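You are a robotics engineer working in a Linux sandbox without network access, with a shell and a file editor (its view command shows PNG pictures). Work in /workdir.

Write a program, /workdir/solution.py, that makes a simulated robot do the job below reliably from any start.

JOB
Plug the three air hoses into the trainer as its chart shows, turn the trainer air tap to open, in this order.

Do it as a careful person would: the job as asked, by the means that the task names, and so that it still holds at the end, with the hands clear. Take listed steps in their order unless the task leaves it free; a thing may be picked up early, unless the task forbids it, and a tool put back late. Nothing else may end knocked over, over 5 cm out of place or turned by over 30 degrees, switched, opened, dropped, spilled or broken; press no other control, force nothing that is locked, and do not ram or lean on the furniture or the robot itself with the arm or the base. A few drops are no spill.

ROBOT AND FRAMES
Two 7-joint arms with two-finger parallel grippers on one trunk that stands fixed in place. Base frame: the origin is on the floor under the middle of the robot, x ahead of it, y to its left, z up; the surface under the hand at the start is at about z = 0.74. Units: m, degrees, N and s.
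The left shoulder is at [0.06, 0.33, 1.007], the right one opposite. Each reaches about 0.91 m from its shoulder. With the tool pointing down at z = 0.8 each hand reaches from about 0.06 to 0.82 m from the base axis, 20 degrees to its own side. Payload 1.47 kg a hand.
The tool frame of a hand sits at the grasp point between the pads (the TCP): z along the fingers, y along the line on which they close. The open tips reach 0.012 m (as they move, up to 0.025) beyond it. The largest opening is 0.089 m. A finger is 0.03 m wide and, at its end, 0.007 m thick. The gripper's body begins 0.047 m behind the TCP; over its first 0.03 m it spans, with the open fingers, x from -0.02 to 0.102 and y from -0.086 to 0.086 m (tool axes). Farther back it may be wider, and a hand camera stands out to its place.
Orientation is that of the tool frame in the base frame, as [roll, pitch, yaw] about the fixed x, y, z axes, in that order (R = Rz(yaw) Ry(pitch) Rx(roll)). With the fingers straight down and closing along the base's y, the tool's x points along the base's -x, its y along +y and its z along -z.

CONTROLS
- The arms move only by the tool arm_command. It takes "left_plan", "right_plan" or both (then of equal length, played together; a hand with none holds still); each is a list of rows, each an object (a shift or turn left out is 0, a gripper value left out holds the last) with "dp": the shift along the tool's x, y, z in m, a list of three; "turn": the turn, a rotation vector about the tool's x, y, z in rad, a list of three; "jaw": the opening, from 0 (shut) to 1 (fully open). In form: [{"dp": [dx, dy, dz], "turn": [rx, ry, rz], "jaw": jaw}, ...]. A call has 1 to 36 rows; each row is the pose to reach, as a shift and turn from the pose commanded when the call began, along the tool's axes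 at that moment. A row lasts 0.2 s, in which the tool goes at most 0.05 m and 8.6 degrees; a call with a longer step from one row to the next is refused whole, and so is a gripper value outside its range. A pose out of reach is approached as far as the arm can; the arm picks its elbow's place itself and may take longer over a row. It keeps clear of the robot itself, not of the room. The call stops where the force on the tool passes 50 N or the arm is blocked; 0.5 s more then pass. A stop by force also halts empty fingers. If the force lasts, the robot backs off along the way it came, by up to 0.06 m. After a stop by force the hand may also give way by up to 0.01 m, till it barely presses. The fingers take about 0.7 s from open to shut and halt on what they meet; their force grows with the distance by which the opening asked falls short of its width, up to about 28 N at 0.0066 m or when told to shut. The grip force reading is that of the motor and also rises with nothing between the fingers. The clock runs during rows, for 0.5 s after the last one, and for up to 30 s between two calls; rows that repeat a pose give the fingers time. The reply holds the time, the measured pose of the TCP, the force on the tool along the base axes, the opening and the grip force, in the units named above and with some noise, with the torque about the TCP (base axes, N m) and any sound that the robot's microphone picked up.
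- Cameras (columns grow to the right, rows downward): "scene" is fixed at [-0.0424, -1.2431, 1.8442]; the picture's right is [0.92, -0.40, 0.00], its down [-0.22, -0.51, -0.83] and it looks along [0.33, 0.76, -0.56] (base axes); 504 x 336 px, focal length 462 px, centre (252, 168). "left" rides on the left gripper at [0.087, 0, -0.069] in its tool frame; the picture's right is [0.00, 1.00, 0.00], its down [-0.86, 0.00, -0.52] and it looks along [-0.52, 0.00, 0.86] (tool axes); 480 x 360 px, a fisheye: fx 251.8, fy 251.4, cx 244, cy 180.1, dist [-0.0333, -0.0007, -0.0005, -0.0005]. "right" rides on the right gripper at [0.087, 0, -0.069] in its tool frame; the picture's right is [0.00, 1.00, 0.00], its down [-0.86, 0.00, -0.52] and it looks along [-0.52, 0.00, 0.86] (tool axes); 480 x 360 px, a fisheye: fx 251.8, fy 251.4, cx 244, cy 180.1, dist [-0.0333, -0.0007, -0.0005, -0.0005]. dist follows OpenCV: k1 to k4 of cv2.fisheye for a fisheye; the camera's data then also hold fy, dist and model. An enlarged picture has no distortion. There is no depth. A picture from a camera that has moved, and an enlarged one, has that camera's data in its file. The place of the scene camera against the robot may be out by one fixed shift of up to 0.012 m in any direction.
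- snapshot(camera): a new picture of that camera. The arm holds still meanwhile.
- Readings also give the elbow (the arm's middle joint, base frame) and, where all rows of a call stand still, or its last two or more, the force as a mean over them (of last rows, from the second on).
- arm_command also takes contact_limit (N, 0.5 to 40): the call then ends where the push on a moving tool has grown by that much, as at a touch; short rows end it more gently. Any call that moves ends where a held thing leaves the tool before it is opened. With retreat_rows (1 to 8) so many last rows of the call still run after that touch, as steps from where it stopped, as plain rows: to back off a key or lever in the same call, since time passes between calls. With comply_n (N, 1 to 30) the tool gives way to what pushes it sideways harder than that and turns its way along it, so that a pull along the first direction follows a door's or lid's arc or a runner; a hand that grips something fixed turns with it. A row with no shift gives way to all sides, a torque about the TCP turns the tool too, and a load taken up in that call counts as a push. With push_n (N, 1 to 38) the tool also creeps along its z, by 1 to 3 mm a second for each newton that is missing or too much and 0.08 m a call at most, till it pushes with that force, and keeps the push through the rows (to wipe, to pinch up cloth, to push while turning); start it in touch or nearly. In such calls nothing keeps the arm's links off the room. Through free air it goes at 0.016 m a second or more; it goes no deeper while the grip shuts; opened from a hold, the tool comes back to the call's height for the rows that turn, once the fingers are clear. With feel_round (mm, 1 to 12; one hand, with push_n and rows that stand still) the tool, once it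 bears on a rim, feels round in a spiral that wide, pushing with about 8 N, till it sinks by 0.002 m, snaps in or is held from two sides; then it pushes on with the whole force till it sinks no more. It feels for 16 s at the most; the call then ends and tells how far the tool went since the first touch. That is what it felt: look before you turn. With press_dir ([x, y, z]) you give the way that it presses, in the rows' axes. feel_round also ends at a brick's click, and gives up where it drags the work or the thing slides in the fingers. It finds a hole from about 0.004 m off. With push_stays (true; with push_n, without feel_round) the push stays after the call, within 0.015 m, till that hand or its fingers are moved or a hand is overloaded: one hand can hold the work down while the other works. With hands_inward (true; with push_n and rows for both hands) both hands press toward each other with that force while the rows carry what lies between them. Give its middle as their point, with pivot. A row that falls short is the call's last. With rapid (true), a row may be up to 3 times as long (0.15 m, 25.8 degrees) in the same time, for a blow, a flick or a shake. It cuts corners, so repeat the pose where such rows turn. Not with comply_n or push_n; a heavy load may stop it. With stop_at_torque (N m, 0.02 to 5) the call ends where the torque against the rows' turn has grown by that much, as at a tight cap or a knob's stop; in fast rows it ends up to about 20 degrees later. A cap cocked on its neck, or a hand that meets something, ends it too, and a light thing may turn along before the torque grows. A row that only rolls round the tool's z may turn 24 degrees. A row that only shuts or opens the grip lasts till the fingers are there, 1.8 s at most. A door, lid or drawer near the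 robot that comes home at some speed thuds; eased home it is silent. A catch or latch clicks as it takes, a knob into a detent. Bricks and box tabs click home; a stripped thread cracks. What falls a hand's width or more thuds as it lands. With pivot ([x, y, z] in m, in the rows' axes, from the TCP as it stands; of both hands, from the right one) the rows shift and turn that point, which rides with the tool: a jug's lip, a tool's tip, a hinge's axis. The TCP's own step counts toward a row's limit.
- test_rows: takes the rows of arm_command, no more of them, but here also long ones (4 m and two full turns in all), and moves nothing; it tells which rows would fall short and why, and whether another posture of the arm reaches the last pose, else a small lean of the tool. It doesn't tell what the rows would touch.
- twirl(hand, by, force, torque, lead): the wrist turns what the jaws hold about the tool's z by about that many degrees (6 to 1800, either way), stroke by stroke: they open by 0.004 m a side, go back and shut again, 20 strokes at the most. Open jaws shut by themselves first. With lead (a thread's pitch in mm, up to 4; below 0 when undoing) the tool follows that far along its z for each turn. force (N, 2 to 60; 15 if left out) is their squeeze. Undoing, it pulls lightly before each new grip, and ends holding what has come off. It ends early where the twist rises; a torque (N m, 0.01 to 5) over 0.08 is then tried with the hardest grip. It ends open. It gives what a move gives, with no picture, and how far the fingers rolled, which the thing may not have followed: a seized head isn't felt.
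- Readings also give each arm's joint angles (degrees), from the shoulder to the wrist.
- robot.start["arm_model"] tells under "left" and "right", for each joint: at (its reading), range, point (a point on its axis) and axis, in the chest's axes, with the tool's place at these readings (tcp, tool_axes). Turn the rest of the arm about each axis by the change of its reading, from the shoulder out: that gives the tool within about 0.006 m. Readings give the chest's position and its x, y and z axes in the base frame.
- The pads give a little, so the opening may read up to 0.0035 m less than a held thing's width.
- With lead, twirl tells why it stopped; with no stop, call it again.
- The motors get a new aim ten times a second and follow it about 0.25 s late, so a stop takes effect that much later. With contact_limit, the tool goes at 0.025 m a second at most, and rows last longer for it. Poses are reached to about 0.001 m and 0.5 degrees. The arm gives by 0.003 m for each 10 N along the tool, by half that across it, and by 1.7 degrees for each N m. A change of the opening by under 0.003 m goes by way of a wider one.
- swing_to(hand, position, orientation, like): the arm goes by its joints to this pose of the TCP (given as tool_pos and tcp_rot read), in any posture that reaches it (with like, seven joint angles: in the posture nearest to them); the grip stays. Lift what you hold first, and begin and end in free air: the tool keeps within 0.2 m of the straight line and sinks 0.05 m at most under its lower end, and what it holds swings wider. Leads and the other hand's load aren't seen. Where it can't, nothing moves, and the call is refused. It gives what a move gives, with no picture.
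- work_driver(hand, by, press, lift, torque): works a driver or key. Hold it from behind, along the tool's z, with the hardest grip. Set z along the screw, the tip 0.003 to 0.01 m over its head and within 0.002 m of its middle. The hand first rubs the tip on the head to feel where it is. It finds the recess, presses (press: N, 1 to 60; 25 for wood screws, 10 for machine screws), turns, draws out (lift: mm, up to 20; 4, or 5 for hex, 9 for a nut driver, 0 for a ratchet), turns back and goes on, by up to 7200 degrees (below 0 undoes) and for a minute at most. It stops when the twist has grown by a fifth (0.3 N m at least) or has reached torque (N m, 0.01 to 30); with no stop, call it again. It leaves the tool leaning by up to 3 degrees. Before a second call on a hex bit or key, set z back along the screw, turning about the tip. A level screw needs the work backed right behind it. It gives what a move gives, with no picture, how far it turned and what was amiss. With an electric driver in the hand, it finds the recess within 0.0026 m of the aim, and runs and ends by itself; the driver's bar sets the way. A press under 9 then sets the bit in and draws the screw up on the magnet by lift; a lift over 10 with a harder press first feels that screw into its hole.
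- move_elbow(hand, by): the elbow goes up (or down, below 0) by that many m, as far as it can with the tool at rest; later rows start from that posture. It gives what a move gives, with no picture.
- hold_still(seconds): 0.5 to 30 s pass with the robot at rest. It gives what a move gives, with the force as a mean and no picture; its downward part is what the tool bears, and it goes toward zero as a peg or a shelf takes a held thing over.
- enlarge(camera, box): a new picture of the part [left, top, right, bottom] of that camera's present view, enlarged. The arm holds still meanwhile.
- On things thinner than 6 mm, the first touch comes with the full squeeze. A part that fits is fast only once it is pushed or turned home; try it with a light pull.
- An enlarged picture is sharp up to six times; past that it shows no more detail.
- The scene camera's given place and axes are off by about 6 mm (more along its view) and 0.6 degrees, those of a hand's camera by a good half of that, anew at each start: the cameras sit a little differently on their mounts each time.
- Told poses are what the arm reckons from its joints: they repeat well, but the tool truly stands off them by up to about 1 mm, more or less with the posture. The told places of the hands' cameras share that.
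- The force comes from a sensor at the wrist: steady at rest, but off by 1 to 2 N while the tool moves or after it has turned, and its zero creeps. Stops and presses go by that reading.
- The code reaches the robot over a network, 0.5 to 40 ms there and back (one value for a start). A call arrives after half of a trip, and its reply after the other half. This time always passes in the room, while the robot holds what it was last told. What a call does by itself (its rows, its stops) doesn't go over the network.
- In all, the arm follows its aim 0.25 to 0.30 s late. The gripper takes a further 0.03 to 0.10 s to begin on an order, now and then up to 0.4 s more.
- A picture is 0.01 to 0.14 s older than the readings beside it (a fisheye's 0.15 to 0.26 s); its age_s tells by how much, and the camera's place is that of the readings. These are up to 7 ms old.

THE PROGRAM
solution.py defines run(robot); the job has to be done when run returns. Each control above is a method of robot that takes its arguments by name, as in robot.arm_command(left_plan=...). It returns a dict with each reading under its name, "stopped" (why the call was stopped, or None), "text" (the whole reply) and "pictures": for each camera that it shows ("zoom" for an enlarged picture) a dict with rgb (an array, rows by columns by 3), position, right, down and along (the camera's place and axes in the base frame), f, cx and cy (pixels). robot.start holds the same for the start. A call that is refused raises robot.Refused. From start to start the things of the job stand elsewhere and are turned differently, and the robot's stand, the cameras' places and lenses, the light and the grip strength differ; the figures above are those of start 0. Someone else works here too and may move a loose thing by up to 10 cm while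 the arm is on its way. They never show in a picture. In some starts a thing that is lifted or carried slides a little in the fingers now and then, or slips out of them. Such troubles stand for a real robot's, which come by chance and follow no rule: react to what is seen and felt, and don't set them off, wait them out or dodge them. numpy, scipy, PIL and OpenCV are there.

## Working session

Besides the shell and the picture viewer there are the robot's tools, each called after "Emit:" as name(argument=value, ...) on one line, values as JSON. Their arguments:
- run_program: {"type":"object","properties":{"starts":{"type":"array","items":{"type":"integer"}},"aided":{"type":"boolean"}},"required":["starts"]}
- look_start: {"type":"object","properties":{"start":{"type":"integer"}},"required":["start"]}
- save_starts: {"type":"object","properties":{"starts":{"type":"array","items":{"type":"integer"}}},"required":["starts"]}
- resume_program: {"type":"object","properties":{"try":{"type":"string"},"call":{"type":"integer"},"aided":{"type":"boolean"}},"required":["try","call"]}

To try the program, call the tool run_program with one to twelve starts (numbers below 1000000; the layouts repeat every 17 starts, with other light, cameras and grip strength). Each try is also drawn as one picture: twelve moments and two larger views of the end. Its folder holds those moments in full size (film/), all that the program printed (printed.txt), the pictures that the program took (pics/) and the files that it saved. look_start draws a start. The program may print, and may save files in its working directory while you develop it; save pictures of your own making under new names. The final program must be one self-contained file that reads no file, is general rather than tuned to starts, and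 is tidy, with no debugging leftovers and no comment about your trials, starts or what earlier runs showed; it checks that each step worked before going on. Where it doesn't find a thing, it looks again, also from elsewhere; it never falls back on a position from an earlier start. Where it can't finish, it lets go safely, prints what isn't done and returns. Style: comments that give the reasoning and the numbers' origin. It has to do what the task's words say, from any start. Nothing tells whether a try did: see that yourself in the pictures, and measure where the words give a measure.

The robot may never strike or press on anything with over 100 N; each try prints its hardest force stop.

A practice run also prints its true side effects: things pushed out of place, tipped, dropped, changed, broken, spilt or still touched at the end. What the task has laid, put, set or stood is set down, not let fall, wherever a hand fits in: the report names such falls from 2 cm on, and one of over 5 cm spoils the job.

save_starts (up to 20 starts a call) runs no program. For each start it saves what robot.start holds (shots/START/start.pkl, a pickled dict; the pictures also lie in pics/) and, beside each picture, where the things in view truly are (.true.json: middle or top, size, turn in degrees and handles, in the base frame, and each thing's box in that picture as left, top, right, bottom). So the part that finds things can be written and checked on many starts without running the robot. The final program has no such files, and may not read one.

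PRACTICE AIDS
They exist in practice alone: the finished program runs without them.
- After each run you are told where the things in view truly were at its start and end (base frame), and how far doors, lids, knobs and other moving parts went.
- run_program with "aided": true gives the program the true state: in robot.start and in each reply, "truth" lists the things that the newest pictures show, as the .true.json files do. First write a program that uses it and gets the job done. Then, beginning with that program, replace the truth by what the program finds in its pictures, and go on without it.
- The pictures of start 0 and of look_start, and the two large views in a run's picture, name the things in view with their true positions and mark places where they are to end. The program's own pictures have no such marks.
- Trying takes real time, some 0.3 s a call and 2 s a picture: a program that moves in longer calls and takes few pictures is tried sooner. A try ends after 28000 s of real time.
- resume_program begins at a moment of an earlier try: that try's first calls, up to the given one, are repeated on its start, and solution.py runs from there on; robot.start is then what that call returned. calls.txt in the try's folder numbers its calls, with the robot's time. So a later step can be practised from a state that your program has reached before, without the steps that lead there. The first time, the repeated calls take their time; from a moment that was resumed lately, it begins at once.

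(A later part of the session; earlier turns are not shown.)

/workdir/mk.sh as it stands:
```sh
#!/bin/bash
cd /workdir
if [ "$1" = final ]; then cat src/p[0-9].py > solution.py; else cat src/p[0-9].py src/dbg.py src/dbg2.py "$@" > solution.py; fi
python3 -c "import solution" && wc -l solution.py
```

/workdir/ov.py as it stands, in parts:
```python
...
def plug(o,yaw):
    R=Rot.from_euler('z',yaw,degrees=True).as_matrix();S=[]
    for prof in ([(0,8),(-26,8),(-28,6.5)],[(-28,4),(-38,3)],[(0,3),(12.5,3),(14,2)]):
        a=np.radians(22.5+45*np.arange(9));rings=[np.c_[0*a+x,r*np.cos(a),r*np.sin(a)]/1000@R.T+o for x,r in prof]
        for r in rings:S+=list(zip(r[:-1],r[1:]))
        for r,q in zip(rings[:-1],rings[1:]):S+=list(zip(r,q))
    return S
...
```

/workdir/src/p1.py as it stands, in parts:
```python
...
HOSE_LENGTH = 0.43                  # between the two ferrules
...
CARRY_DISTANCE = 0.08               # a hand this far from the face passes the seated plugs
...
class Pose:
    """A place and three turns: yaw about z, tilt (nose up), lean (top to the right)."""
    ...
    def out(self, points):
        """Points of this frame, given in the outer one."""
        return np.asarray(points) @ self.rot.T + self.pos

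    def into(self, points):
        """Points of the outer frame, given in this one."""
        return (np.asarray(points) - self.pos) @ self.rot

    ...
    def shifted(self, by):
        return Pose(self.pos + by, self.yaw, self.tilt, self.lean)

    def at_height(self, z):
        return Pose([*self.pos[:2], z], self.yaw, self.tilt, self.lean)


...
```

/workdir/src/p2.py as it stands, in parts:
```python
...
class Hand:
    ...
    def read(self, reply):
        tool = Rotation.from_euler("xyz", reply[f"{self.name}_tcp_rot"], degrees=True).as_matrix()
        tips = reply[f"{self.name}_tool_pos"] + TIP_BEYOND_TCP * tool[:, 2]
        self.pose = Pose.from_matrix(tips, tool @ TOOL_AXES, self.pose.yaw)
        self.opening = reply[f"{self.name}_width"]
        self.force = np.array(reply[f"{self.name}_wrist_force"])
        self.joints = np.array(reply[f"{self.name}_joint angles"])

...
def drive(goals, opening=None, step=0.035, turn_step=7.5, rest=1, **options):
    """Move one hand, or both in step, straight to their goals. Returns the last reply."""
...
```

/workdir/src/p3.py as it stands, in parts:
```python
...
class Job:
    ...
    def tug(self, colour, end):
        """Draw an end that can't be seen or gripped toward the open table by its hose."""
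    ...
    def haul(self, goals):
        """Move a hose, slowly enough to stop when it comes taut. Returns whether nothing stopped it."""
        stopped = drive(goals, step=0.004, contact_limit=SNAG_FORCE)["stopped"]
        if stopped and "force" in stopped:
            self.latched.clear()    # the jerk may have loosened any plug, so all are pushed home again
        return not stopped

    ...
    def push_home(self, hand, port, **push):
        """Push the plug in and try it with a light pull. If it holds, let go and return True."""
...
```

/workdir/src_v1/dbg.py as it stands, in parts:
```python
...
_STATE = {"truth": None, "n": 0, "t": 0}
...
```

```bash
cd /workdir && sed -n 1,330p src/p3.py
```

```text
# ======================================================================================
# The job
# ======================================================================================
class Job:
    def __init__(self, robot):
        self.robot = robot
        self.hands = self.left, self.right = Hand(robot, "left"), Hand(robot, "right")
        self.trainer = None
        self.wiring = None          # colour: its two ports, the left one first
        self.filled = []            # the ports that show a plug
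        self.latched = set()        # those of them in which it has been felt to hold
        self.tap_open = False
        self.in_hand = None         # the colour of the hose that was last taken
        self.plugs = self.points = None                 # the last map of the table
        self.failed = collections.defaultdict(list)     # grips that didn't work, by hand and colour

    def prepare(self):
        """Find the trainer, calibrate the cameras and read the chart, as far as that isn't done."""
        self.park()
        self.trainer = self.trainer or self.search_trainer()
        for hand in self.hands:
            if hand.trainer is None:
                self.calibrate(hand)
        self.wiring = self.wiring or self.study_chart()

    def advance(self):
        """See how things stand and do the one step that is due."""
        self.survey()
        self.park()
        doubtful = [(colour, port) for colour, port in self.unproven() if port in self.filled]
        loose = [colour for colour in COLOURS if self.empty_ports(colour)]
        in_sight = [colour for colour in loose if len(self.plugs[colour]) == len(self.empty_ports(colour))]
        if doubtful:
            self.reseat(*doubtful[0])
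        elif in_sight:
            self.connect(self.easiest(in_sight))
        elif loose:
            hose = self.points[loose[0]]
            if len(hose) == 0:
                raise Trouble(f"the {loose[0]} hose isn't to be seen")
            # An end that shows nowhere on the table most likely hangs over its edge.
            self.tug(loose[0], hose[self.trainer.into(hose)[:, 0].argmin()])
        else:
            self.open_tap()

    def left_undone(self):
        if self.wiring is None:
            steps = ["the trainer or its chart wasn't found, so no hose is plugged"]
        else:
            steps = [f"the {colour} hose isn't fast in port {PORT_NAMES[port]}"
                     for colour, port in self.unproven()]
        return [*steps, "the air tap isn't open"]

    def unproven(self):
        return [(colour, port) for colour in COLOURS for port in self.wiring[colour] if port not in self.latched]

    def empty_ports(self, colour):
        return [port for port in self.wiring[colour] if port not in self.filled]

    def nearer_hand(self, *places):
        return self.left if np.mean(places, axis=0)[1] > 0 else self.right

    def park(self):
        for hand in self.hands:
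            hand.park()

    # ---- Finding things --------------------------------------------------------------
    def search_trainer(self):
        """Look at the front of the table from low down, where the rings show as rings."""
        for hand, x, y in ((self.right, 0.36, -0.05), (self.left, 0.36, 0.15), (self.right, 0.3, -0.25)):
            drive({hand: Pose([x, y, TABLE_Z + 0.19], 0, 25)}, opening=MAX_OPENING)
            trainer = find_trainer([hand.look([x + 0.19, y + aside, TABLE_Z + PORTS[0, 2]], 0.13)
                                    for aside in (-0.22, 0, 0.22)])
            hand.park()
            if trainer:
                return trainer
        raise Trouble("the trainer isn't to be seen")

    def calibrate(self, hand):
        """Fit the camera's mount and the trainer's pose to the rings, seen from many sides."""
        valve, outer = PORTS[2], PORTS[:2].mean(axis=0) if hand is self.left else PORTS[4:].mean(axis=0)
        marks = []
        for point, span, yaw, tilt, lean in (
                (outer, 0.25, 55, 10, 0), (outer, 0.25, 35, 25, 0), (outer, 0.22, 5, 5, 0),
                (valve, 0.25, 0, 15, -20), (valve, 0.27, -10, 28, 0), (valve, 0.22, 0, 5, 0),
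                (valve, 0.25, 0, 15, 20)):
            point = self.trainer.out(point)
            stance = hand.facing(point, span, self.trainer.yaw + hand.side * yaw, tilt, hand.side * lean)
            drive({hand: stance}, opening=MAX_OPENING)      # a stance not quite reached serves as well
            view = hand.look(point, 0.08)
            for port in PORTS:
                pixel = find_ring(view, self.trainer @ Pose(port), 0.022)
                if pixel is not None:
                    marks.append((view, port, pixel, view.scale(self.trainer.out(port))))
        hand.park()
        if len(marks) < 12:
            self.trainer = None
            raise Trouble(f"the {hand.name} camera shows too few port rings")
        guess = np.r_[hand.mount.values, self.trainer.values[:4]]
        spread = np.repeat([0.004, 0.4, 0.02, 3.0], [3, 3, 3, 1])

        def misses(change):
            """In millimetres at the ring."""
            mount, trainer = map(Pose.of, np.split(guess + change * spread, [6]))
            return np.concatenate([1000 * (view.project(trainer.out(port), mount) - pixel) / scale
                                   for view, port, pixel, scale in marks])

        change = least_squares(lambda c: np.r_[misses(c), c], np.zeros(10), loss="soft_l1").x
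        change = least_squares(lambda c: np.r_[softened(misses(c) / 0.3), c], change).x
        if np.median(np.abs(misses(change))) > 0.6:
            raise Trouble(f"the {hand.name} camera's pictures of the rings disagree")
        hand.mount, hand.trainer = map(Pose.of, np.split(guess + change * spread, [6]))
        self.trainer = hand.trainer

    def study_chart(self):
        for hand, back, height in ((self.right, 0.06, 0.38), (self.left, 0.06, 0.38), (self.right, 0.0, 0.42)):
            drive({hand: self.trainer @ Pose([-back, -0.02, height], 0, 28)}, opening=MAX_OPENING)
            wiring = (read_chart(hand.look(self.trainer.out([0.17, -0.03, 0.22]), 0.2), self.trainer)
                      or read_chart(hand.look_wide(), self.trainer))
            hand.park()
            if wiring:
                return wiring
        raise Trouble("the chart can't be read")

    def survey(self):
        """Map the table and check the ports, from a second place too if a plug is missing."""
        for ahead, aside, span in ((-0.04, 0.24, 0.38), (0.0, 0.32, 0.44)):
            drive({hand: hand.facing(self.trainer.out([ahead, hand.side * aside, 0]), span,
                                     self.trainer.yaw + hand.side * 10, -15) for hand in self.hands},
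                  opening=MAX_OPENING)
            views = [hand.look(self.trainer.out([-0.13, hand.side * y, 0]), 0.18)
                     for hand in self.hands for y in (0.11, 0.37)]
            self.filled = [port for colour in COLOURS for port in self.wiring[colour]
                           if self.shows_plug(views, colour, port)]
            self.plugs, self.points = map_table(views, self.trainer, self.filled)
            if all(len(self.plugs[colour]) >= len(self.empty_ports(colour)) for colour in COLOURS):
                break
        self.latched &= set(self.filled)
        for colour in COLOURS:
            on_table = [plug for plug in self.plugs[colour] if self.trainer.into(plug.pos)[0] > TABLE_FRONT]
            self.plugs[colour] = on_table[:len(self.empty_ports(colour))]

    def shows_plug(self, views, colour, port):
        """Another hose may hang across a seated plug, so half of its top is enough."""
        top = self.trainer.out(PORTS[port] + grid(np.linspace(-0.025, -0.01, 6), [-0.003, 0, 0.003], 0))
        return any(np.mean(sample(view.purity(colour), view.project(top)) > 0.35) > 0.5 for view in views)

    # ---- Planning --------------------------------------------------------------------
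    def surroundings(self, colour, points, plugged_first=()):
        """What a grip has to avoid (see plan_grip), as things are or once some more hoses are plugged."""
        lying, raised, ports = [np.empty((0, 3))], [np.empty((0, 3))], list(self.filled)
        for other in set(COLOURS) - {colour}:
            hose = points[other]
            if other in plugged_first:
                hose = self.trainer.out(loop_points(self.wiring[other]))
                ports += self.wiring[other]
            else:
                raised += [end.out(PLUG_FOOTPRINT) for end in self.plugs[other]]
            # A hose leaves its port level and takes about 0.16 m to come down to the table.
            aloft = (self.trainer.into(hose)[:, 0] > -0.16) & any(port in ports for port in self.wiring[other])
            lying.append(hose[~aloft])
            raised.append(hose[aloft])
        return np.r_[TRAINER_BOXES, seated_boxes(ports)], np.concatenate(lying), np.concatenate(raised)

    def difficulty(self, colour, plugged_first):
        """How awkward a hose is to take once some others are plugged, in the units of a grip's cost."""
        total = 0.0
        for plug in self.plugs[colour]:
            grip = plan_grip(plug, self.trainer, *self.surroundings(colour, self.points, plugged_first))
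            cost = grip.cost if grip else 30
            # Inside a loop there is little room to lay a plug elsewhere, least of all near the face.
            x, y, _ = self.trainer.into(plug.pos)
            spans = [PORTS[self.wiring[other], 1] for other in plugged_first]
            loops = sum(right - 0.01 < y < left + 0.01 for left, right in spans)
            total += cost + loops * (1 + cost / 2 + 80 * max(0, x + CARRY_DISTANCE))
        # Another hose's plug that rests on this hose would be carried off with it.
        for other in set(COLOURS) - {colour, *plugged_first}:
            for plug in self.plugs[other]:
                total += 3 * (room(plug.out(PLUG_FOOTPRINT), self.points[colour], 0.01).min() < 0.003)
        return total

    def easiest(self, colours):
        """The hose to begin with, so that neither loose hoses nor loops are much in the way."""
        difficulty = functools.cache(self.difficulty)

        def cost(order):
            # A hose that is half plugged comes first, unless it keeps giving trouble.
            setbacks = sum(len(self.failed[hand.name, order[0]]) for hand in self.hands)
            return (sum(difficulty(colour, frozenset(order[:i])) for i, colour in enumerate(order))
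                    + 4 * setbacks + 6 * len(self.plugs[order[0]]))

        return min(itertools.permutations(colours), key=cost)[0]

    def free_spot(self, hand):
        """The nearest place for a held plug where an upright hand has room all round it."""
        plug = hand.pose @ hand.held
        middle = plug.ahead(-GRIP_BEHIND).at_height(self.trainer.pos[2] + PLUG_HALF).pos
        spots = self.trainer.out(grid(np.arange(-CARRY_DISTANCE, TABLE_FRONT + 0.045, -0.005),
                                      np.arange(-0.42, 0.42, 0.005), PLUG_HALF)).reshape(-1, 3)
        cost = distance(spots, middle)
        # If the hose's other end is held or plugged, it reaches only so far from there.
        ends = [other.pose.out(other.held.pos) for other in self.hands if other.held and other is not hand]
        ends += [self.trainer.out(PORTS[port]) for port in self.wiring[self.in_hand] if port in self.filled]
        for end in ends:
            cost += 30 * (distance(spots, end) - HOSE_LENGTH - 0.045).clip(0)
        # The fingers can close over a hose that lies flat, but need room beside anything higher.
        _, lying, raised = self.surroundings(self.in_hand, self.points)
        cost -= 3 * room(spots, lying, 0.03) + 8 * room(spots, raised, 0.04)
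        # Fingers that cross a plugged hose on their way pull it taut.
        way = np.linspace(middle, spots, 30) + (hand.pose.pos - middle) * [1, 1, 0]
        for other in set(COLOURS) - {self.in_hand}:
            if len(self.empty_ports(other)) < 2:
                touching = room(way, self.points[other], 0.008) < 0.008
                cost += 60 * touching.mean(axis=0) * distance(spots, middle)
        return Pose(spots[cost.argmin()], plug.yaw).ahead(GRIP_BEHIND)

    # ---- Taking a plug ---------------------------------------------------------------
    def look_down_at(self, hand, colour, plug):
        """Find a plug again from straight above, following it if it has been moved."""
        hand.rise()
        for _ in range(4):
            middle = plug.ahead(-BODY_LENGTH / 2).pos
            drive({hand: hand.above(middle, wrapped(plug.yaw, 135 * hand.side))}, opening=MAX_OPENING)
            for radius in (0.07, 0.16):
                view = hand.look(middle, radius)
                plugs, points = map_table([view], hand.trainer, self.filled)
                if plugs[colour]:
                    break
            else:
                break
            found = min(plugs[colour], key=lambda other: distance(other.pos, plug.pos))
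            if radius < 0.1 and distance(found.pos, plug.pos) < 0.02:
                return view, Pose(found.pos, wrapped(found.yaw, hand.pose.yaw)), points
            plug = found
        raise Trouble(f"a {colour} plug is no longer where it was")

    def grip(self, hand, colour, plug, relaid):
        """Measure a plug and close the fingers on it. Returns whether it is ready to insert."""
        failed = self.failed[hand.name, colour]
        failed.append(None)     # this attempt stays on record unless it ends with the plug in the fingers
        overhead, plug, points = self.look_down_at(hand, colour, plug)
        views = [overhead]

        def measure(spread):
            found, quality = fit_plug(views, colour, Pose([0, 0, 0]), plug, spread)
            grip = plan_grip(found, hand.trainer, *self.surroundings(colour, points), failed, relaid)
            if quality < 0.35 or grip is None:
                raise Trouble(f"a {colour} plug can't be made out or reached")
            return found, grip

        plug, grip = measure([0.005, 0.005, 0.0005, 10, 1, 3])
        hand.go(grip.pose @ Pose([0, 0, CLEAR_HEIGHT]), opening=grip.opening)
        hand.go(grip.pose @ Pose([0, 0, 0.06]))
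        drive({hand: grip.pose @ Pose([0, 0, 0.02])}, contact_limit=5)
        # A second picture, from close behind, gives the height and tilt.
        views.append(hand.look(plug.ahead(-BODY_LENGTH / 2).pos, 0.03))
        plug, grip = measure([0.003, 0.003, 0.003, 5, 8, 5])
        failed[-1] = grip.kind
        drive({hand: grip.pose @ Pose([0, 0, 0.018])}, opening=grip.opening, contact_limit=5)
        if drive({hand: grip.pose}, step=0.003, contact_limit=4)["stopped"]:
            drive({hand: hand.pose @ Pose([0, 0, 0.001])})
        expected = hand.pose.inverse() @ plug
        if expected.pos[2] < -0.003:
            raise Trouble(f"the {hand.name} hand meets something above a {colour} plug")
        hand.set_opening(0)
        if hand.opening < grip.width - 0.004:
            raise Trouble(f"the {hand.name} hand has missed a {colour} plug")
        if hand.opening > 2 * PLUG_HALF + 0.0025:
            raise Trouble(f"the {hand.name} hand has caught something along with a {colour} plug")
        hand.held = Pose(expected.pos * [1, 0, 1], 0, expected.tilt)
        ready = fit_to_insert(hand.held) and self.measure_held(hand, colour) and fit_to_insert(hand.held)
        failed.pop()
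        return ready

    def measure_held(self, hand, colour):
        """See how the plug sits in the fingers. Returns the picture, or None if it doesn't show."""
        view = hand.look(hand.pose.out([0.015, 0, 0.011]), 0.034)
        if hand.opening > 0.01:
            held, quality = fit_plug([view], colour, hand.pose, hand.held,
                                     [0.002, 0.001, 0.002, 1, 8, 3], held=True)
            if quality > 0.4:
                hand.held = Pose(held.pos, held.yaw, held.tilt)
                return view
        return None

    def lift(self, hand, height):
        """Raise a plug's axis to a height, along the fingers, which may lean."""
        now = hand.pose.pos[2] + hand.held.pos[2] - hand.trainer.pos[2]
        return hand.pose @ Pose([0, 0, max(0.0, height - now)])

    def set_down(self, hand):
        """Lay the held plug on a free spot of the table. Returns where it lies."""
        goal = self.free_spot(hand) @ Pose([-hand.held.pos[0], 0, -min(hand.held.pos[2], 0.005)])
        self.haul({hand: self.lift(hand, 0.025)})
        start = hand.pose
        if not self.haul({hand: goal.at_height(start.pos[2])}):
            # Half of the way back, a hose that has come taut is slack again.
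            self.haul({hand: Pose.of((start.values + hand.pose.values) / 2)})
            goal = hand.pose.at_height(goal.pos[2])
        drive({hand: goal}, step=0.004, contact_limit=4)
        plug, hand.held = hand.pose @ hand.held, None
        hand.set_opening(hand.opening + 0.011)
        return plug

    def take(self, hand, colour, plug):
        """Get a plug into the fingers, ready to insert. An awkward one is first laid elsewhere."""
        for relaid in range(4):
            if self.grip(hand, colour, plug, relaid):
                return
            plug = self.set_down(hand)
        raise Trouble(f"a {colour} plug can't be taken squarely")

    def tug(self, colour, end):
        """Draw an end that can't be seen or gripped toward the open table by its hose."""
        others = np.concatenate(self.surroundings(colour, self.points)[1:])

        def nearest_hold(hose):
            x = self.trainer.into(hose)[:, 0]
            hose = hose[(x > TABLE_FRONT + 0.015) & (x < -0.07) & (distance(hose, end) > 0.055)
                        & (room(hose, others, 0.03) > 0.025)]
            for point in hose[np.argsort(distance(hose, end))]:
                stretch = hose[distance(hose, point) < 0.025]
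                if len(stretch) > 60:       # 15 mm of hose tell its direction
                    line = line_through(stretch)
                    return Pose([*line.pos[:2], self.trainer.pos[2] + 0.001], line.yaw)
            raise Trouble(f"an end of the {colour} hose is out of reach")

        hold = nearest_hold(self.points[colour])
```

```bash
cd /workdir && sed -n '331,$p' src/p3.py
```

```text
        hand = self.nearer_hand(hold.pos)
        # Of the two ways to stand along the hose, take the one nearer to facing outward.
        drive({hand: hand.above(hold.pos, wrapped(2 * hold.yaw, 100 * hand.side) / 2)}, opening=MAX_OPENING)
        hold = nearest_hold(map_table([hand.look(hold.pos, 0.05)], hand.trainer, self.filled)[1][colour])
        hold = Pose(hold.pos, wrapped(2 * hold.yaw, 2 * hand.pose.yaw) / 2)
        hand.go(hold.at_height(TABLE_Z + CLEAR_HEIGHT), opening=0.02)
        drive({hand: hold}, step=0.004, contact_limit=4)
        hand.set_opening(0)
        if hand.opening < HOSE_RADIUS / 2:
            raise Trouble(f"the {hand.name} hand has missed the {colour} hose")
        x, y, _ = self.trainer.into(hold.pos + 0.12 * (hold.pos - end) / distance(hold.pos, end))
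        goal = Pose(self.trainer.out([np.clip(x, -0.15, -CARRY_DISTANCE), y, 0.03]), hold.yaw)
        if self.haul({hand: hold.at_height(goal.pos[2])}):
            self.haul({hand: goal})
        drive({hand: hand.pose.at_height(hold.pos[2] + 0.002)}, step=0.004, contact_limit=4)
        hand.set_opening(0.02)
        hand.park()

    # ---- Plugging --------------------------------------------------------------------
    def connect(self, colour):
        """Plug a hose in: the left hand serves its left port, the right hand the other."""
        hands, ports = self.hands, self.empty_ports(colour)
        plugs = sorted(self.plugs[colour], key=lambda plug: -plug.pos[1])
        # A single plug, or one of two that leave no room for two grippers, is for the nearer hand.
        if distance(plugs[0].pos, plugs[-1].pos) < 0.25:
            hands = [self.nearer_hand(plugs[0].pos, self.trainer.out(PORTS[ports[0]]))]
        ports, plugs = dict(zip(hands, ports)), dict(zip(hands, plugs))
        for hand, plug in plugs.items():
            if len(self.failed[hand.name, colour]) >= 3:
                self.failed[hand.name, colour].clear()
                self.tug(colour, plug.pos)
                return
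        grips = {hand: plan_grip(plug, self.trainer, *self.surroundings(colour, self.points))
                 for hand, plug in plugs.items()}
        self.in_hand = colour
        # The more awkward plug comes first, while the other end is still free to follow it.
        for hand in sorted(ports, key=lambda hand: -grips[hand].cost if grips[hand] else -np.inf):
            self.take(hand, colour, plugs[hand])
        self.carry({hand: self.lift(hand, CARRY_HEIGHT) for hand in ports})
        self.carry({hand: self.carrying(hand, *hand.trainer.into(hand.pose.pos)[:2] - [0, 0.01 * hand.side],
                                        hand.pose.yaw) for hand in ports})
        for hand, port in ports.items():
            goals = {hand: self.carrying(hand, 0, PORTS[port, 1], 0)}
            if hand is self.left and self.right in ports:
                # 0.3 m apart the hands are clear of each other and the hose hangs slack.
                goals[self.right] = self.carrying(self.right, -0.1, PORTS[port, 1] - 0.3, -30)
            self.carry(goals)
            self.insert(hand, colour, port)
            hand.park()

    def carrying(self, hand, x, y, yaw):
        return hand.trainer @ Pose([min(x, -CARRY_DISTANCE), y, CARRY_HEIGHT - hand.held.pos[2]], yaw)

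    def carry(self, goals):
        snagged = not self.haul(goals)
        for hand in self.hands:
            if hand.held and hand.opening < 0.01:
                raise Trouble(f"the plug has slipped out of the {hand.name} hand")
        if snagged:
            raise Trouble(f"the {self.in_hand} hose has snagged")
        for hand, goal in goals.items():
            hand.check_arrival(goal)

    def haul(self, goals):
        """Move a hose, slowly enough to stop when it comes taut. Returns whether nothing stopped it."""
        stopped = drive(goals, step=0.004, contact_limit=SNAG_FORCE)["stopped"]
        if stopped and "force" in stopped:
            self.latched.clear()    # the jerk may have loosened any plug, so all are pushed home again
        return not stopped

    def insert(self, hand, colour, port):
        """Line the held plug up with its port by sight and push it home."""
        socket = hand.trainer @ Pose(PORTS[port])
        for force in (18, 22, 26):      # the latch takes 12 to 15 N
            self.carry({hand: socket.ahead(-0.04) @ hand.held.inverse()})
            view = self.measure_held(hand, colour)
            # In the air the plug settles by up to a millimetre, which does no harm.
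            if view is None or not fit_to_insert(hand.held, least_depth=-0.0007):
                raise Trouble(f"the {colour} plug has slid in the fingers")
            pixel = find_ring(view, socket, 0.003)
            if pixel is not None:
                socket = Pose(view.on_plane(pixel, socket.pos, socket.rot[:, 0]), socket.yaw)
            self.carry({hand: socket.ahead(-STEM_LENGTH - 0.003) @ hand.held.inverse()})
            if self.push_home(hand, port, push_n=force, feel_round=4):
                self.filled.append(port)
                return
        raise Trouble(f"the {colour} plug doesn't latch in port {PORT_NAMES[port]}")

    def push_home(self, hand, port, **push):
        """Push the plug in and try it with a light pull. If it holds, let go and return True."""
        socket = hand.trainer @ Pose(PORTS[port])
        way = TOOL_AXES @ hand.held.rot[:, 0]
        reply = drive({hand: hand.pose}, rest=11, press_dir=way.tolist(), **push)
        # The latch snaps when the body is a good 3 mm from the face.
        home = "snap" in str(reply.get("heard")) or socket.into(hand.pose.out(hand.held.pos))[0] > -0.003
        # The seal alone holds a plug with 3.5 N, the latch with 10 N.
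        reply = drive({hand: hand.pose.shifted(-0.01 * socket.rot[:, 0])}, step=0.001, contact_limit=5)
        if not reply["stopped"] or hand.opening < 0.01:
            return False
        hand.held = None
        hand.set_opening(0.028)
        if home:    # else it may only be jammed, and is looked at and pushed again later
            self.latched.add(port)
        return True

    def reseat(self, colour, port):
        """Take hold of a plug that was left in its port without proof, and push it home."""
        hand = self.nearer_hand(self.trainer.out(PORTS[port]))
        guess = (hand.trainer @ Pose(PORTS[port])).ahead(-0.005)
        held = Pose([GRIP_BEHIND, 0, 0.005])
        hand.go((guess @ held.inverse()).at_height(TABLE_Z + CLEAR_HEIGHT), opening=MAX_OPENING)
        plug, quality = fit_plug([hand.look(guess.ahead(-BODY_LENGTH / 2).pos, 0.04)], colour,
                                 Pose([0, 0, 0]), guess, [0.006, 0.001, 0.0005, 3, 3, 3])
        if quality < 0.35:
            raise Trouble(f"the plug in port {PORT_NAMES[port]} can't be made out")
        hold = Pose(plug.pos, guess.yaw) @ held.inverse()
        hand.set_opening(0.024)
        hand.go(hold, contact_limit=5)
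        hand.set_opening(0)
        if hand.opening < 0.01:
            raise Trouble(f"the {hand.name} hand has missed the plug in port {PORT_NAMES[port]}")
        self.in_hand, hand.held = colour, Pose(hand.pose.into(plug.pos))
        if not self.push_home(hand, port, push_n=20):
            self.filled.remove(port)
            self.insert(hand, colour, port)
        hand.park()

    # ---- The tap ---------------------------------------------------------------------
    def open_tap(self):
        """Shut, the bar lies along the face; a quarter turn clockwise opens the tap."""
        hand, trainer = self.left, self.left.trainer
        top = trainer.out(TAP_TOP)
        for yaw in (90, 75, 105, 90):
            drive({hand: hand.above(top, trainer.yaw + yaw).at_height(top[2] + 0.07)}, opening=MAX_OPENING)
            bar = find_tap(hand.look(top, 0.04), trainer)
            if bar is None:
                continue
            to_turn = (bar.yaw - trainer.yaw + 45) % 180 - 45
            if to_turn < 4:
                self.tap_open = True
                return
            # The fingertips stay 3 mm above the bar's foot.
            hold = Pose([*bar.pos[:2], top[2] - TAP_SIZE[2] + 0.003], trainer.yaw + to_turn)
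            hand.go(hold.at_height(top[2] + 0.015), opening=0.028)
            drive({hand: hold}, step=0.004, contact_limit=5)
            hand.set_opening(0)
            drive({hand: Pose(hand.pose.pos, trainer.yaw - 0.5)}, turn_step=5, stop_at_torque=0.8)
            hand.set_opening(0.028)
            hand.go(hand.pose.at_height(top[2] + 0.04))
        raise Trouble("the air tap isn't seen to be open")

    def let_go(self):
        """Lay down whatever is held and take the hands out of the way."""
        for hand in self.hands:
            hand.settle()
            if hand.opening < 0.003:
                hand.held = None
            if hand.held is None and hand.opening < 0.022:
                hand.set_opening(hand.opening + 0.008)
        for hand in self.hands:
            if hand.held:
                self.set_down(hand)
        self.park()


def run(robot):
    job = Job(robot)
    for _ in range(24):     # four rounds do it if nothing goes wrong
        try:
            job.prepare()
            job.advance()
        # A fit raises ValueError if a picture holds nothing to fit to.
        except (Trouble, robot.Refused, ValueError) as trouble:
            print(f"Looking again: {trouble}.")
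        finally:
            with contextlib.suppress(Trouble, robot.Refused):
                job.let_go()
        if job.tap_open:
            return
    for step in job.left_undone():
        print(f"Not done: {step}.")
```

```bash
cd /workdir && python3 - <<'E'
p='src/p3.py'
s=open(p).read()
s=s.replace("if self.push_home(hand, port, push_n=force, feel_round=4):","if self.push_home(hand, port, force):")
s=s.replace("def push_home(self, hand, port, **push):","def push_home(self, hand, port, force):")
s=s.replace("rest=11, press_dir=way.tolist(), **push)","rest=11, press_dir=way.tolist(), push_n=force, feel_round=4)")
s=s.replace("if not self.push_home(hand, port, push_n=20):","if not self.push_home(hand, port, 22):")
s=s.replace("hand.pose.shifted(-0.01 * socket.rot[:, 0])","hand.pose.shifted(-0.012 * socket.rot[:, 0])")
open(p,'w').write(s)
E
cat preset.py src/dbg.py src/dbg2.py; python3 preset.py 011_start114 "[0,4,1]" && cat src/x5.py && ./mk.sh src/x5.py
```

```text
# writes src/x5.py: hands a resumed practice run the calibration of the try it resumes
from lg import *
V=load(sys.argv[1]);H={v.name:v.hand for v in V}
D={n:(h.mount.values.tolist(),h.trainer.values.tolist(),h.balance.tolist()) for n,h in H.items()}
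open('src/x5.py','w').write(f'''
def _preset(r, t, job, robot):
    for h in job.hands:
        m, tr, b = {D}[h.name]
        h.mount, h.trainer, h.balance = Pose.of(m), Pose.of(tr), np.array(b)
    job.trainer = h.trainer; job.wiring = {{'blue':[0,2],'red':[1,4],'yellow':[3,5]}}; job.latched = set({sys.argv[2]})
_wrap(Job, "__init__", _preset)
''')


# ---- practice only ----
import pickle, time as _time
np.set_printoptions(precision=4, suppress=True, linewidth=200)
_STATE = {"truth": None, "n": 0, "t": 0}
class _Spy:
    def __init__(s, robot):
        s.robot = robot; s.start = dict(robot.start); s.Refused = robot.Refused
        if "left" not in s.start.get("pictures", {}) or "right" not in s.start["pictures"] or "left_tool_pos" not in s.start:
            s.start = dict(robot.hold_still(seconds=0.5))
            s.start["pictures"] = {c: robot.snapshot(camera=c)["pictures"][c] for c in ("left", "right")}
    def __getattr__(s, name):
        def call(**kw):
            r = getattr(s.robot, name)(**kw); _STATE["n"] += 1; _STATE["t"] = r.get("time", _STATE["t"])
            if r.get("truth"): _STATE["truth"] = r["truth"]
            if name in ("arm_command", "swing_to", "move_elbow"):
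                with open("moves.txt", "a") as f:
                    for h in ("left", "right"):
                        if h + "_plan" in kw or kw.get("hand") == h:
                            print(_STATE["n"], r["time"], name[:5], h, len(kw.get(h + "_plan", [])), {k: v for k, v in kw.items() if "plan" not in k}, r[h + "_tool_pos"], r[h + "_tcp_rot"], "F", r[h + "_wrist_force"], "T", r[h + "_torque"], "w", r[h + "_width"], r[h + "_grip_force"], "q", r[h + "_joint angles"],
                                  [l for l in r["text"].split("\n") if not l.startswith(("left_", "right_", "chest", "time"))], file=f)
            return r
        return call
_view_init = View.__init__
def _logged(self, picture, hand):
    import inspect
    _view_init(self, picture, hand)
    with open("log.pkl", "ab") as f:
        pickle.dump(dict(pic=picture, name=hand.name, pose=hand.pose.values, mount=hand.mount.values, balance=hand.balance, w=hand.opening, n=_STATE["n"],
                         trainer=None if getattr(hand, "trainer", None) is None else hand.trainer.values,
                         tag=inspect.stack()[2].function, truth=_STATE["truth"]), f)
View.__init__ = _logged
def _mm(p): return None if p is None else (p.values*[1e3,1e3,1e3,1,1,1]).round(1).tolist()
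def _note(*a):
    with open("notes.txt","a") as f: print(_STATE["n"], _STATE["t"], *a, file=f)
def _wrap(owner, name, after):
    f = owner[name] if isinstance(owner, dict) else getattr(owner, name)
    def g(*a, **k):
        t0=_time.process_time(); r = f(*a, **k); after(r, _time.process_time()-t0, *a, **k); return r
    if isinstance(owner, dict): owner[name] = g
    else: setattr(owner, name, g)
def _true(colour, pose):
    c = pose.ahead(-0.012).pos
    T = [t for t in _STATE["truth"] or [] if t["name"] == colour + " hose plug"]
    if not T: return ""
    t = min(T, key=lambda t: distance(t["centre"], c)); return f"err {((c-t['centre'])*1e3).round(1)} true tilt {t['tilt']}"
_wrap(globals(), "fit_plug", lambda r, t, views, colour, frame, *a, **k: _note("  fit", len(views), colour, k, _mm(r[0]), round(r[1], 2), _true(colour, frame @ r[0])))
_wrap(globals(), "find_tap", lambda r, t, v, tr: _note("tap", _mm(r and tr.inverse() @ r)))
_wrap(globals(), "find_ring", lambda r, t, v, port, reach: reach < 0.01 and _note("  ring", None if r is None else (port.into(v.on_plane(r, port.pos, port.rot[:, 0]))*1e3).round(1)))
_wrap(globals(), "drive", lambda r, t, goals, **k: (r["stopped"] or r.get("heard") or "push_n" in k or "out of reach" in r["text"]) and _note("  drive", {a: b for a, b in k.items() if a in ("push_n", "contact_limit", "stop_at_torque")}, [(h.name, _mm(g.inverse() @ h.pose), h.force.tolist()) for h, g in goals.items()], str(r["stopped"])[:70], r.get("heard"), [l for l in r["text"].split("\n") if "out of reach" in l or "first touch" in l]))
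_wrap(globals(), "plan_grip", lambda r, t, plug, tr, *a: len(a) > 3 and _note("  grip at", (tr.into(plug.pos)*1e3).round(), r and (round(float(r.cost), 1), r.kind, round(r.opening, 4), "tip", round(float(r.pose.pos[2]-tr.pos[2])*1e3, 1))))
_wrap(Job, "calibrate", lambda r, t, job, h: _note("calibrated", h.name, _mm(h.mount), _mm(h.trainer), round(t, 1)))
_wrap(Job, "survey", lambda r, t, job: _note("survey", job.filled, {c: [np.round(_mm(job.trainer.inverse() @ p))[[0, 1, 3]].tolist() for p in P] for c, P in job.plugs.items()}, round(t, 1)))
_wrap(Job, "easiest", lambda r, t, *a: _note("NEXT", r, round(t, 1)))
_wrap(Job, "free_spot", lambda r, t, job, *a: _note("  SPOT", _mm(job.trainer.inverse() @ r)))
_wrap(Job, "insert", lambda r, t, job, h, c, p: _note("INSERTED", c, p))
_run = run
def print(*a, **k):
    import builtins
    builtins.print(*a, **k)
    if "file" not in k: _note("PRINT", *a)
def run(robot): _run(_Spy(robot))
def _resumed(r, t, job, robot):
    if robot.start["time"] > 5: job.latched = set(range(6))
_wrap(Job, "reseat", lambda r, t, job, c, p: _note("RESEATED", c, p))
_wrap(Job, "tug", lambda r, t, job, c, e: _note("TUGGED", c, job.trainer.into(e).round(3)))

def _preset(r, t, job, robot):
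    for h in job.hands:
        m, tr, b = {'left': ([-0.0896030375957691, 0.0020366180735188, 0.09408775961036774, -0.10626317176497732, -58.90565339723122, 0.18002328584847857], [0.5855370887752964, 0.020336702379294483, 0.7396810931887546, -0.06998566667421621, 0.0, 0.0], [1.0, 0.9583621799945831, 0.8965560138225556]), 'right': ([-0.0792270431034521, -0.002046177792252141, 0.08827941269131873, -0.05244766127803893, -59.01852651307098, -0.06002235071558802], [0.5855126008257893, 0.020229392699803887, 0.7401658556385695, 0.07998020647562684, 0.0, 0.0], [1.0, 0.9682968199253081, 0.9032839834690094])}[h.name]
        h.mount, h.trainer, h.balance = Pose.of(m), Pose.of(tr), np.array(b)
    job.trainer = h.trainer; job.wiring = {'blue':[0,2],'red':[1,4],'yellow':[3,5]}; job.latched = set([0,4,1])
_wrap(Job, "__init__", _preset)
1293 solution.py
```

Emit:
resume_program(try="011_start114", call=376)

```text
start 114: the program ran to its end; ended at 2008 s after 889 calls; force stops 0; side effects: none; picture: runs/020_start114/film.png
truly, at the start (base frame, m): blue air hose middle [0.565, 0.174, 0.743]; blue hose plug middle [0.57, 0.413, 0.747], turned -1.0 degrees; blue hose plug middle [0.559, -0.065, 0.747], turned -1.0 degrees; red air hose middle [0.515, 0.055, 0.743]; red hose plug middle [0.539, 0.293, 0.747], turned -6.0 degrees; red hose plug middle [0.488, -0.182, 0.747], turned -6.0 degrees; yellow air hose middle [0.46, -0.077, 0.743]; yellow hose plug middle [0.434, 0.161, 0.747], turned 6.0 degrees; yellow hose plug middle [0.483, -0.315, 0.747], turned 6.0 degrees; trainer air tap middle [0.626, 0.225, 0.828], turned to -0.0 degrees (shut 0.0, open 90.0)
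truly, at the end (base frame, m): blue air hose middle [0.457, 0.115, 0.758]; blue hose plug middle [0.574, 0.188, 0.782], turned -90.0 degrees; blue hose plug middle [0.574, 0.02, 0.782], turned 90.0 degrees; red air hose middle [0.459, -0.014, 0.757]; red hose plug middle [0.574, 0.075, 0.782], turned -90.0 degrees; red hose plug middle [0.574, -0.135, 0.782], turned 89.0 degrees; yellow air hose middle [0.426, -0.175, 0.727]; yellow hose plug middle [0.353, -0.163, 0.575], turned 38.0 degrees; yellow hose plug middle [0.574, -0.235, 0.782], turned 90.0 degrees; trainer air tap middle [0.626, 0.225, 0.828], turned to -0.0 degrees (shut 0.0, open 90.0); blue valve middle [0.433, -0.658, 0.771], turned -90.0 degrees; order parts tray middle [0.318, 0.76, 0.904], turned -90.0 degrees; red valve middle [0.537, -0.658, 0.771], turned -90.0 degrees; blue valve middle [0.433, -0.708, 0.771], turned -90.0 degrees
truly, parts that move: trainer air tap turns from 0 (shut) to 90 (open) degrees: -0 at the start, -0 to -0 on the way, -0 at the end; gauge needle turns from 0 (shut) to 243 (open) degrees: -0 at the start, -0 to -0 on the way, -0 at the end
Not done: the yellow hose isn't fast in port 2.
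Not done: the air tap isn't open.
```

```bash
cd /workdir && cut -c1-260 runs/020_start114/notes.txt | head -70
```

```text
20 561.3 survey [1, 4, 5, 0, 2] {'red': [], 'yellow': [], 'blue': []} 3.0
25 570.2   fit 1 yellow {} [582.9, -234.9, 782.4, -0.4, -0.0, 3.9] 0.92 
29 595.6   drive {'push_n': 22} [('right', [2.1, 0.1, 0.6, -0.1, -0.7, -4.4], [-7.0, -0.1, -3.9])] None None ['the right tool went since the first touch: [0.0021, 0.0018, 0.0005]']
30 596.9   drive {'contact_limit': 5} [('right', [11.9, 0.1, 0.2, 0.1, 0.1, 0.1], [-2.9, -0.1, 0.1])] stopped in row 4 (right hand): the force on the tool changed by as muc None []
33 605.6 RESEATED yellow 5
53 621.8 survey [1, 4, 5, 0, 2] {'red': [], 'yellow': [], 'blue': []} 3.0
58 631.7   fit 1 blue {} [577.8, 20.4, 782.4, 0.6, 2.5, -1.1] 0.91 
62 651.3   drive {'push_n': 22} [('left', [7.1, 0.2, 1.7, -0.4, -3.8, -3.3], [-0.8, 0.6, 0.0])] stopped in row 12 (left hand): it sank and bears again, or is held fro snap ['the left tool went since the first touch: [0.0073, 0.0016, 0.0014]']
63 652.6   drive {'contact_limit': 5} [('left', [11.9, 0.1, 0.8, 0.0, -0.0, -0.0], [0.1, -0.1, 0.3])] stopped in row 4 (left hand): the force on the tool changed by as much None []
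66 661.9 RESEATED blue 2
86 677.9 survey [1, 4, 5, 0, 2] {'red': [], 'yellow': [], 'blue': []} 2.8
102 720.2 TUGGED yellow [-0.241 -0.23   0.007]
123 737.8 survey [1, 4, 5, 0, 2] {'yellow': [], 'red': [], 'blue': []} 3.1
139 781.6 TUGGED yellow [-0.245 -0.22   0.007]
160 799.1 survey [1, 4, 5, 0, 2] {'red': [], 'yellow': [], 'blue': []} 2.8
176 842.5 TUGGED yellow [-0.243 -0.185  0.007]
197 860.0 survey [1, 4, 5, 0, 2] {'red': [], 'yellow': [], 'blue': []} 2.7
213 901.5 TUGGED yellow [-0.242 -0.181  0.007]
234 919.2 survey [1, 4, 5, 0, 2] {'red': [], 'yellow': [], 'blue': []} 3.1
250 960.4 TUGGED yellow [-0.242 -0.174  0.007]
271 979.6 survey [1, 4, 5, 0, 2] {'red': [], 'yellow': [], 'blue': []} 2.9
288 1022.0 TUGGED yellow [-0.243 -0.184  0.007]
309 1039.7 survey [1, 4, 5, 0, 2] {'yellow': [], 'red': [], 'blue': []} 3.0
325 1081.1 TUGGED yellow [-0.243 -0.185  0.007]
346 1098.8 survey [1, 4, 5, 0, 2] {'red': [], 'yellow': [], 'blue': []} 2.8
362 1140.0 TUGGED yellow [-0.238 -0.176  0.007]
383 1157.6 survey [1, 4, 5, 0, 2] {'red': [], 'yellow': [], 'blue': []} 3.0
399 1200.4 TUGGED yellow [-0.235 -0.186  0.007]
420 1218.0 survey [1, 4, 5, 0, 2] {'red': [], 'yellow': [], 'blue': []} 3.0
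436 1259.8 TUGGED yellow [-0.236 -0.183  0.007]
457 1277.6 survey [1, 4, 5, 0, 2] {'red': [], 'yellow': [], 'blue': []} 3.1
473 1318.9 TUGGED yellow [-0.234 -0.169  0.007]
494 1337.5 survey [1, 4, 5, 0, 2] {'red': [], 'yellow': [], 'blue': []} 3.8
510 1379.6 TUGGED yellow [-0.235 -0.176  0.007]
531 1397.5 survey [1, 4, 5, 0, 2] {'red': [], 'yellow': [], 'blue': []} 2.9
547 1438.5 TUGGED yellow [-0.237 -0.165  0.007]
568 1457.3 survey [1, 4, 5, 0, 2] {'red': [], 'yellow': [], 'blue': []} 3.0
584 1501.3 TUGGED yellow [-0.242 -0.174  0.007]
605 1519.0 survey [1, 4, 5, 0, 2] {'red': [], 'yellow': [], 'blue': []} 2.8
621 1562.7 TUGGED yellow [-0.243 -0.178  0.007]
642 1580.8 survey [1, 4, 5, 0, 2] {'red': [], 'yellow': [], 'blue': []} 3.2
658 1624.1 TUGGED yellow [-0.233 -0.171  0.007]
679 1641.9 survey [1, 4, 5, 0, 2] {'red': [], 'yellow': [], 'blue': []} 3.1
696 1687.5 TUGGED yellow [-0.241 -0.187  0.007]
717 1706.1 survey [1, 4, 5, 0, 2] {'red': [], 'yellow': [], 'blue': []} 2.9
733 1750.8 TUGGED yellow [-0.24  -0.19   0.007]
754 1768.8 survey [1, 4, 5, 0, 2] {'red': [], 'yellow': [], 'blue': []} 3.3
770 1812.9 TUGGED yellow [-0.241 -0.193  0.007]
791 1830.6 survey [1, 4, 5, 0, 2] {'red': [], 'yellow': [], 'blue': []} 2.8
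808 1875.0 TUGGED yellow [-0.241 -0.199  0.007]
829 1894.0 survey [1, 4, 5, 0, 2] {'red': [], 'yellow': [], 'blue': []} 2.6
845 1940.0 TUGGED yellow [-0.239 -0.191  0.007]
866 1957.6 survey [1, 4, 5, 0, 2] {'red': [], 'yellow': [], 'blue': []} 2.7
883 2004.3 TUGGED yellow [-0.241 -0.193  0.007]
886 2008.1 PRINT Not done: the yellow hose isn't fast in port 2.
886 2008.1 PRINT Not done: the air tap isn't open.
```

View /workdir/runs/020_start114/film.png

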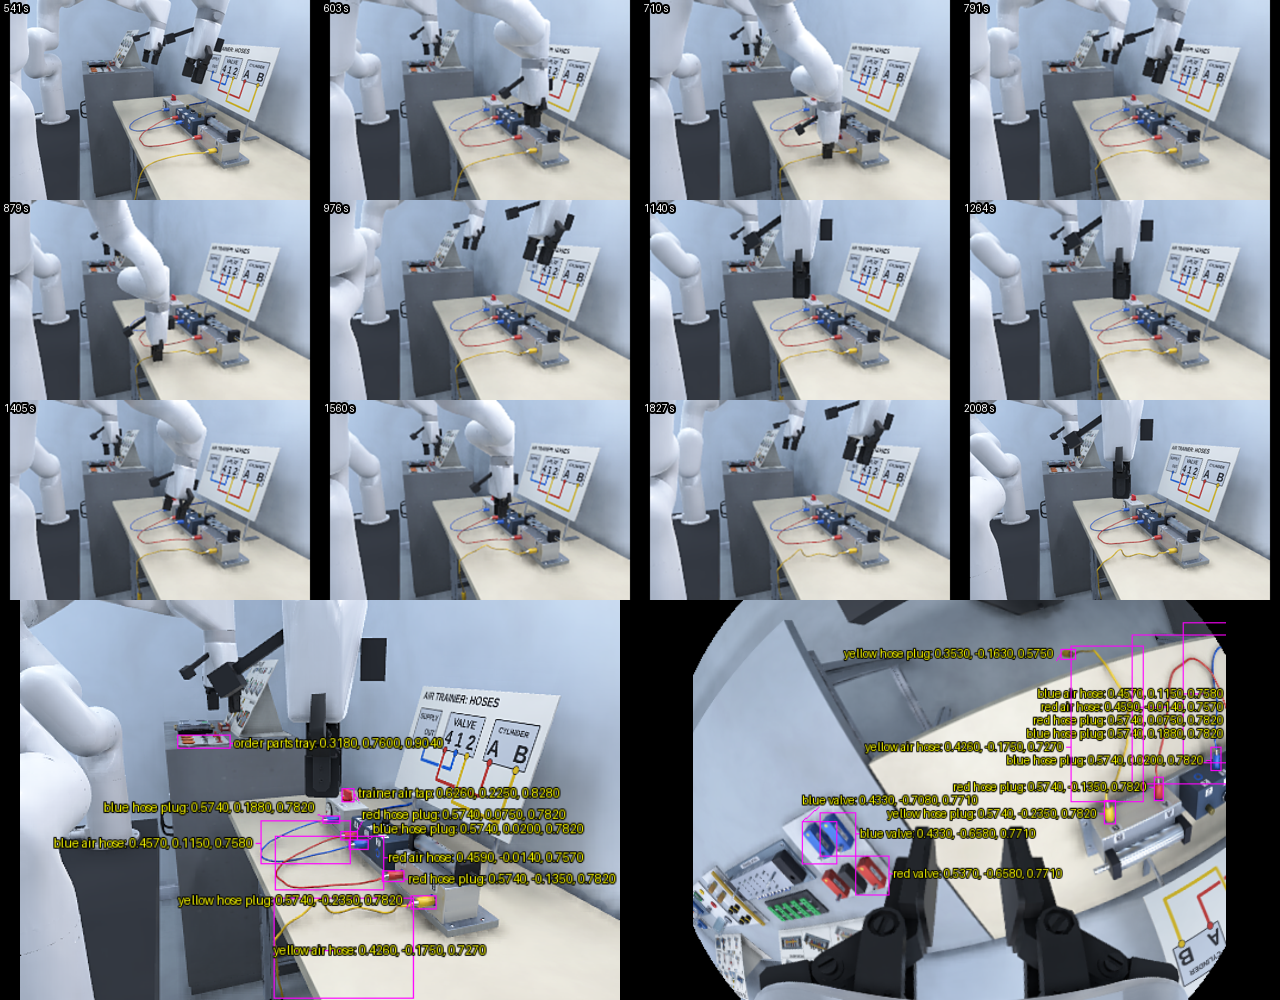

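```bash
cd /workdir && python3 - <<'E'
p='src/p3.py'
s=open(p).read()
s=s.replace("""            # An end that shows nowhere on the table most likely hangs over its edge.
            self.tug(loose[0], hose[self.trainer.into(hose)[:, 0].argmin()])
""","""            # An end that shows nowhere most likely hangs over the edge, by up to half of the hose.
            self.tug(loose[0], hose[self.trainer.into(hose)[:, 0].argmin()], HOSE_LENGTH / 2)
""")
s=s.replace('''    def tug(self, colour, end):
        """Draw an end that can't be seen or gripped toward the open table by its hose."""
''','''    def tug(self, colour, end, height):
        """Draw an end that can't be seen or gripped to the open table, lifting its hose to a height."""
''')
s=s.replace('''        goal = Pose(self.trainer.out([np.clip(x, -0.15, -CARRY_DISTANCE), y, 0.03]), hold.yaw)
        if self.haul({hand: hold.at_height(goal.pos[2])}):
            self.haul({hand: goal})
        drive({hand: hand.pose.at_height(hold.pos[2] + 0.002)}, step=0.004, contact_limit=4)
''','''        goal = Pose(self.trainer.out([np.clip(x, -0.15, -0.1), y, height]), hold.yaw)
        if self.haul({hand: hold.shifted([0, 0, 0.03])}) and not self.haul({hand: goal}):
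            self.haul({hand: hand.pose.shifted(0.15 * (hold.pos - hand.pose.pos))})
        # Turned along the table, the end can't slide off as it is laid down.
        self.haul({hand: Pose(hand.pose.pos, self.trainer.yaw + 100 * hand.side)})
        drive({hand: hand.pose.at_height(hold.pos[2] + 0.002)}, step=0.004, contact_limit=4)
''')
s=s.replace("self.tug(colour, plug.pos)","self.tug(colour, plug.pos, 0.03)")
open(p,'w').write(s)
E
cat > src/x6.py <<'E'
_adv = Job.advance
def _limited(self):
    _STATE["adv"] = _STATE.get("adv", 0) + 1
    if _STATE["adv"] > 6: self.tap_open = True; return
    _adv(self)
Job.advance = _limited
E
sed -n '440,446p' runs/020_start114/calls.txt | cut -c1-150; python3 preset.py 011_start114 "[0,4,1,2,5]" && ./mk.sh src/x5.py src/x6.py
```

```text
440 640.0 s arm_command
441 651.3 s arm_command
442 652.6 s arm_command
443 654.2 s arm_command
444 658.5 s arm_command
445 661.9 s arm_command
446 663.0 s hold_still
1301 solution.py
```

Emit:
resume_program(try="020_start114", call=445)

```text
start 114: the program crashed; ended at 733 s after 43 calls; force stops 0; side effects: none; picture: runs/021_start114/film.png
truly, at the start (base frame, m): blue air hose middle [0.565, 0.174, 0.743]; blue hose plug middle [0.57, 0.413, 0.747], turned -1.0 degrees; blue hose plug middle [0.559, -0.065, 0.747], turned -1.0 degrees; red air hose middle [0.515, 0.055, 0.743]; red hose plug middle [0.539, 0.293, 0.747], turned -6.0 degrees; red hose plug middle [0.488, -0.182, 0.747], turned -6.0 degrees; yellow air hose middle [0.46, -0.077, 0.743]; yellow hose plug middle [0.434, 0.161, 0.747], turned 6.0 degrees; yellow hose plug middle [0.483, -0.315, 0.747], turned 6.0 degrees; trainer air tap middle [0.626, 0.225, 0.828], turned to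 -0.0 degrees (shut 0.0, open 90.0)
truly, at the end (base frame, m): blue air hose middle [0.457, 0.115, 0.758]; blue hose plug middle [0.574, 0.188, 0.782], turned -90.0 degrees; blue hose plug middle [0.574, 0.02, 0.782], turned 90.0 degrees; red air hose middle [0.456, -0.026, 0.759]; red hose plug middle [0.574, 0.075, 0.782], turned -90.0 degrees; red hose plug middle [0.574, -0.135, 0.782], turned 90.0 degrees; yellow air hose middle [0.394, -0.189, 0.705]; yellow hose plug middle [0.345, -0.168, 0.51], turned 48.0 degrees; yellow hose plug middle [0.573, -0.235, 0.782], turned 90.0 degrees; trainer air tap middle [0.626, 0.225, 0.828], turned to -0.0 degrees (shut 0.0, open 90.0); blue valve middle [0.433, -0.658, 0.771], turned -90.0 degrees; order parts tray middle [0.318, 0.76, 0.904], turned -90.0 degrees; red valve middle [0.537, -0.658, 0.771], turned -90.0 degrees; blue valve middle [0.433, -0.708, 0.771], turned -90.0 degrees
truly, parts that move: trainer air tap turns from 0 (shut) to 90 (open) degrees: -0 at the start, -0 to -0 on the way, -0 at the end; gauge needle turns from 0 (shut) to 243 (open) degrees: -0 at the start, -0 to -0 on the way, -0 at the end
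Traceback (most recent call last):
  File "solution.py", line 1284, in run
    def run(robot): _run(_Spy(robot))
                    ~~~~^^^^^^^^^^^^^
  File "solution.py", line 1211, in run
    job.advance()
    ~~~~~~~~~~~^^
  File "solution.py", line 1300, in _limited
    _adv(self)
    ~~~~^^^^^^
  File "solution.py", line 752, in advance
    self.tug(loose[0], hose[self.trainer.into(hose)[:, 0].argmin()], HOSE_LENGTH / 2)
    ~~~~~~~~^^^^^^^^^^^^^^^^^^^^^^^^^^^^^^^^^^^^^^^^^^^^^^^^^^^^^^^^^^^^^^^^^^^^^^^^^
  File "solution.py", line 1261, in g
    t0=_time.process_time(); r = f(*a, **k); after(r, _time.process_time()-t0, *a, **k); return r
                                             ~~~~~^^^^^^^^^^^^^^^^^^^^^^^^^^^^^^^^^^^^^
TypeError: <lambda>() takes 5 positional arguments but 6 were given
```

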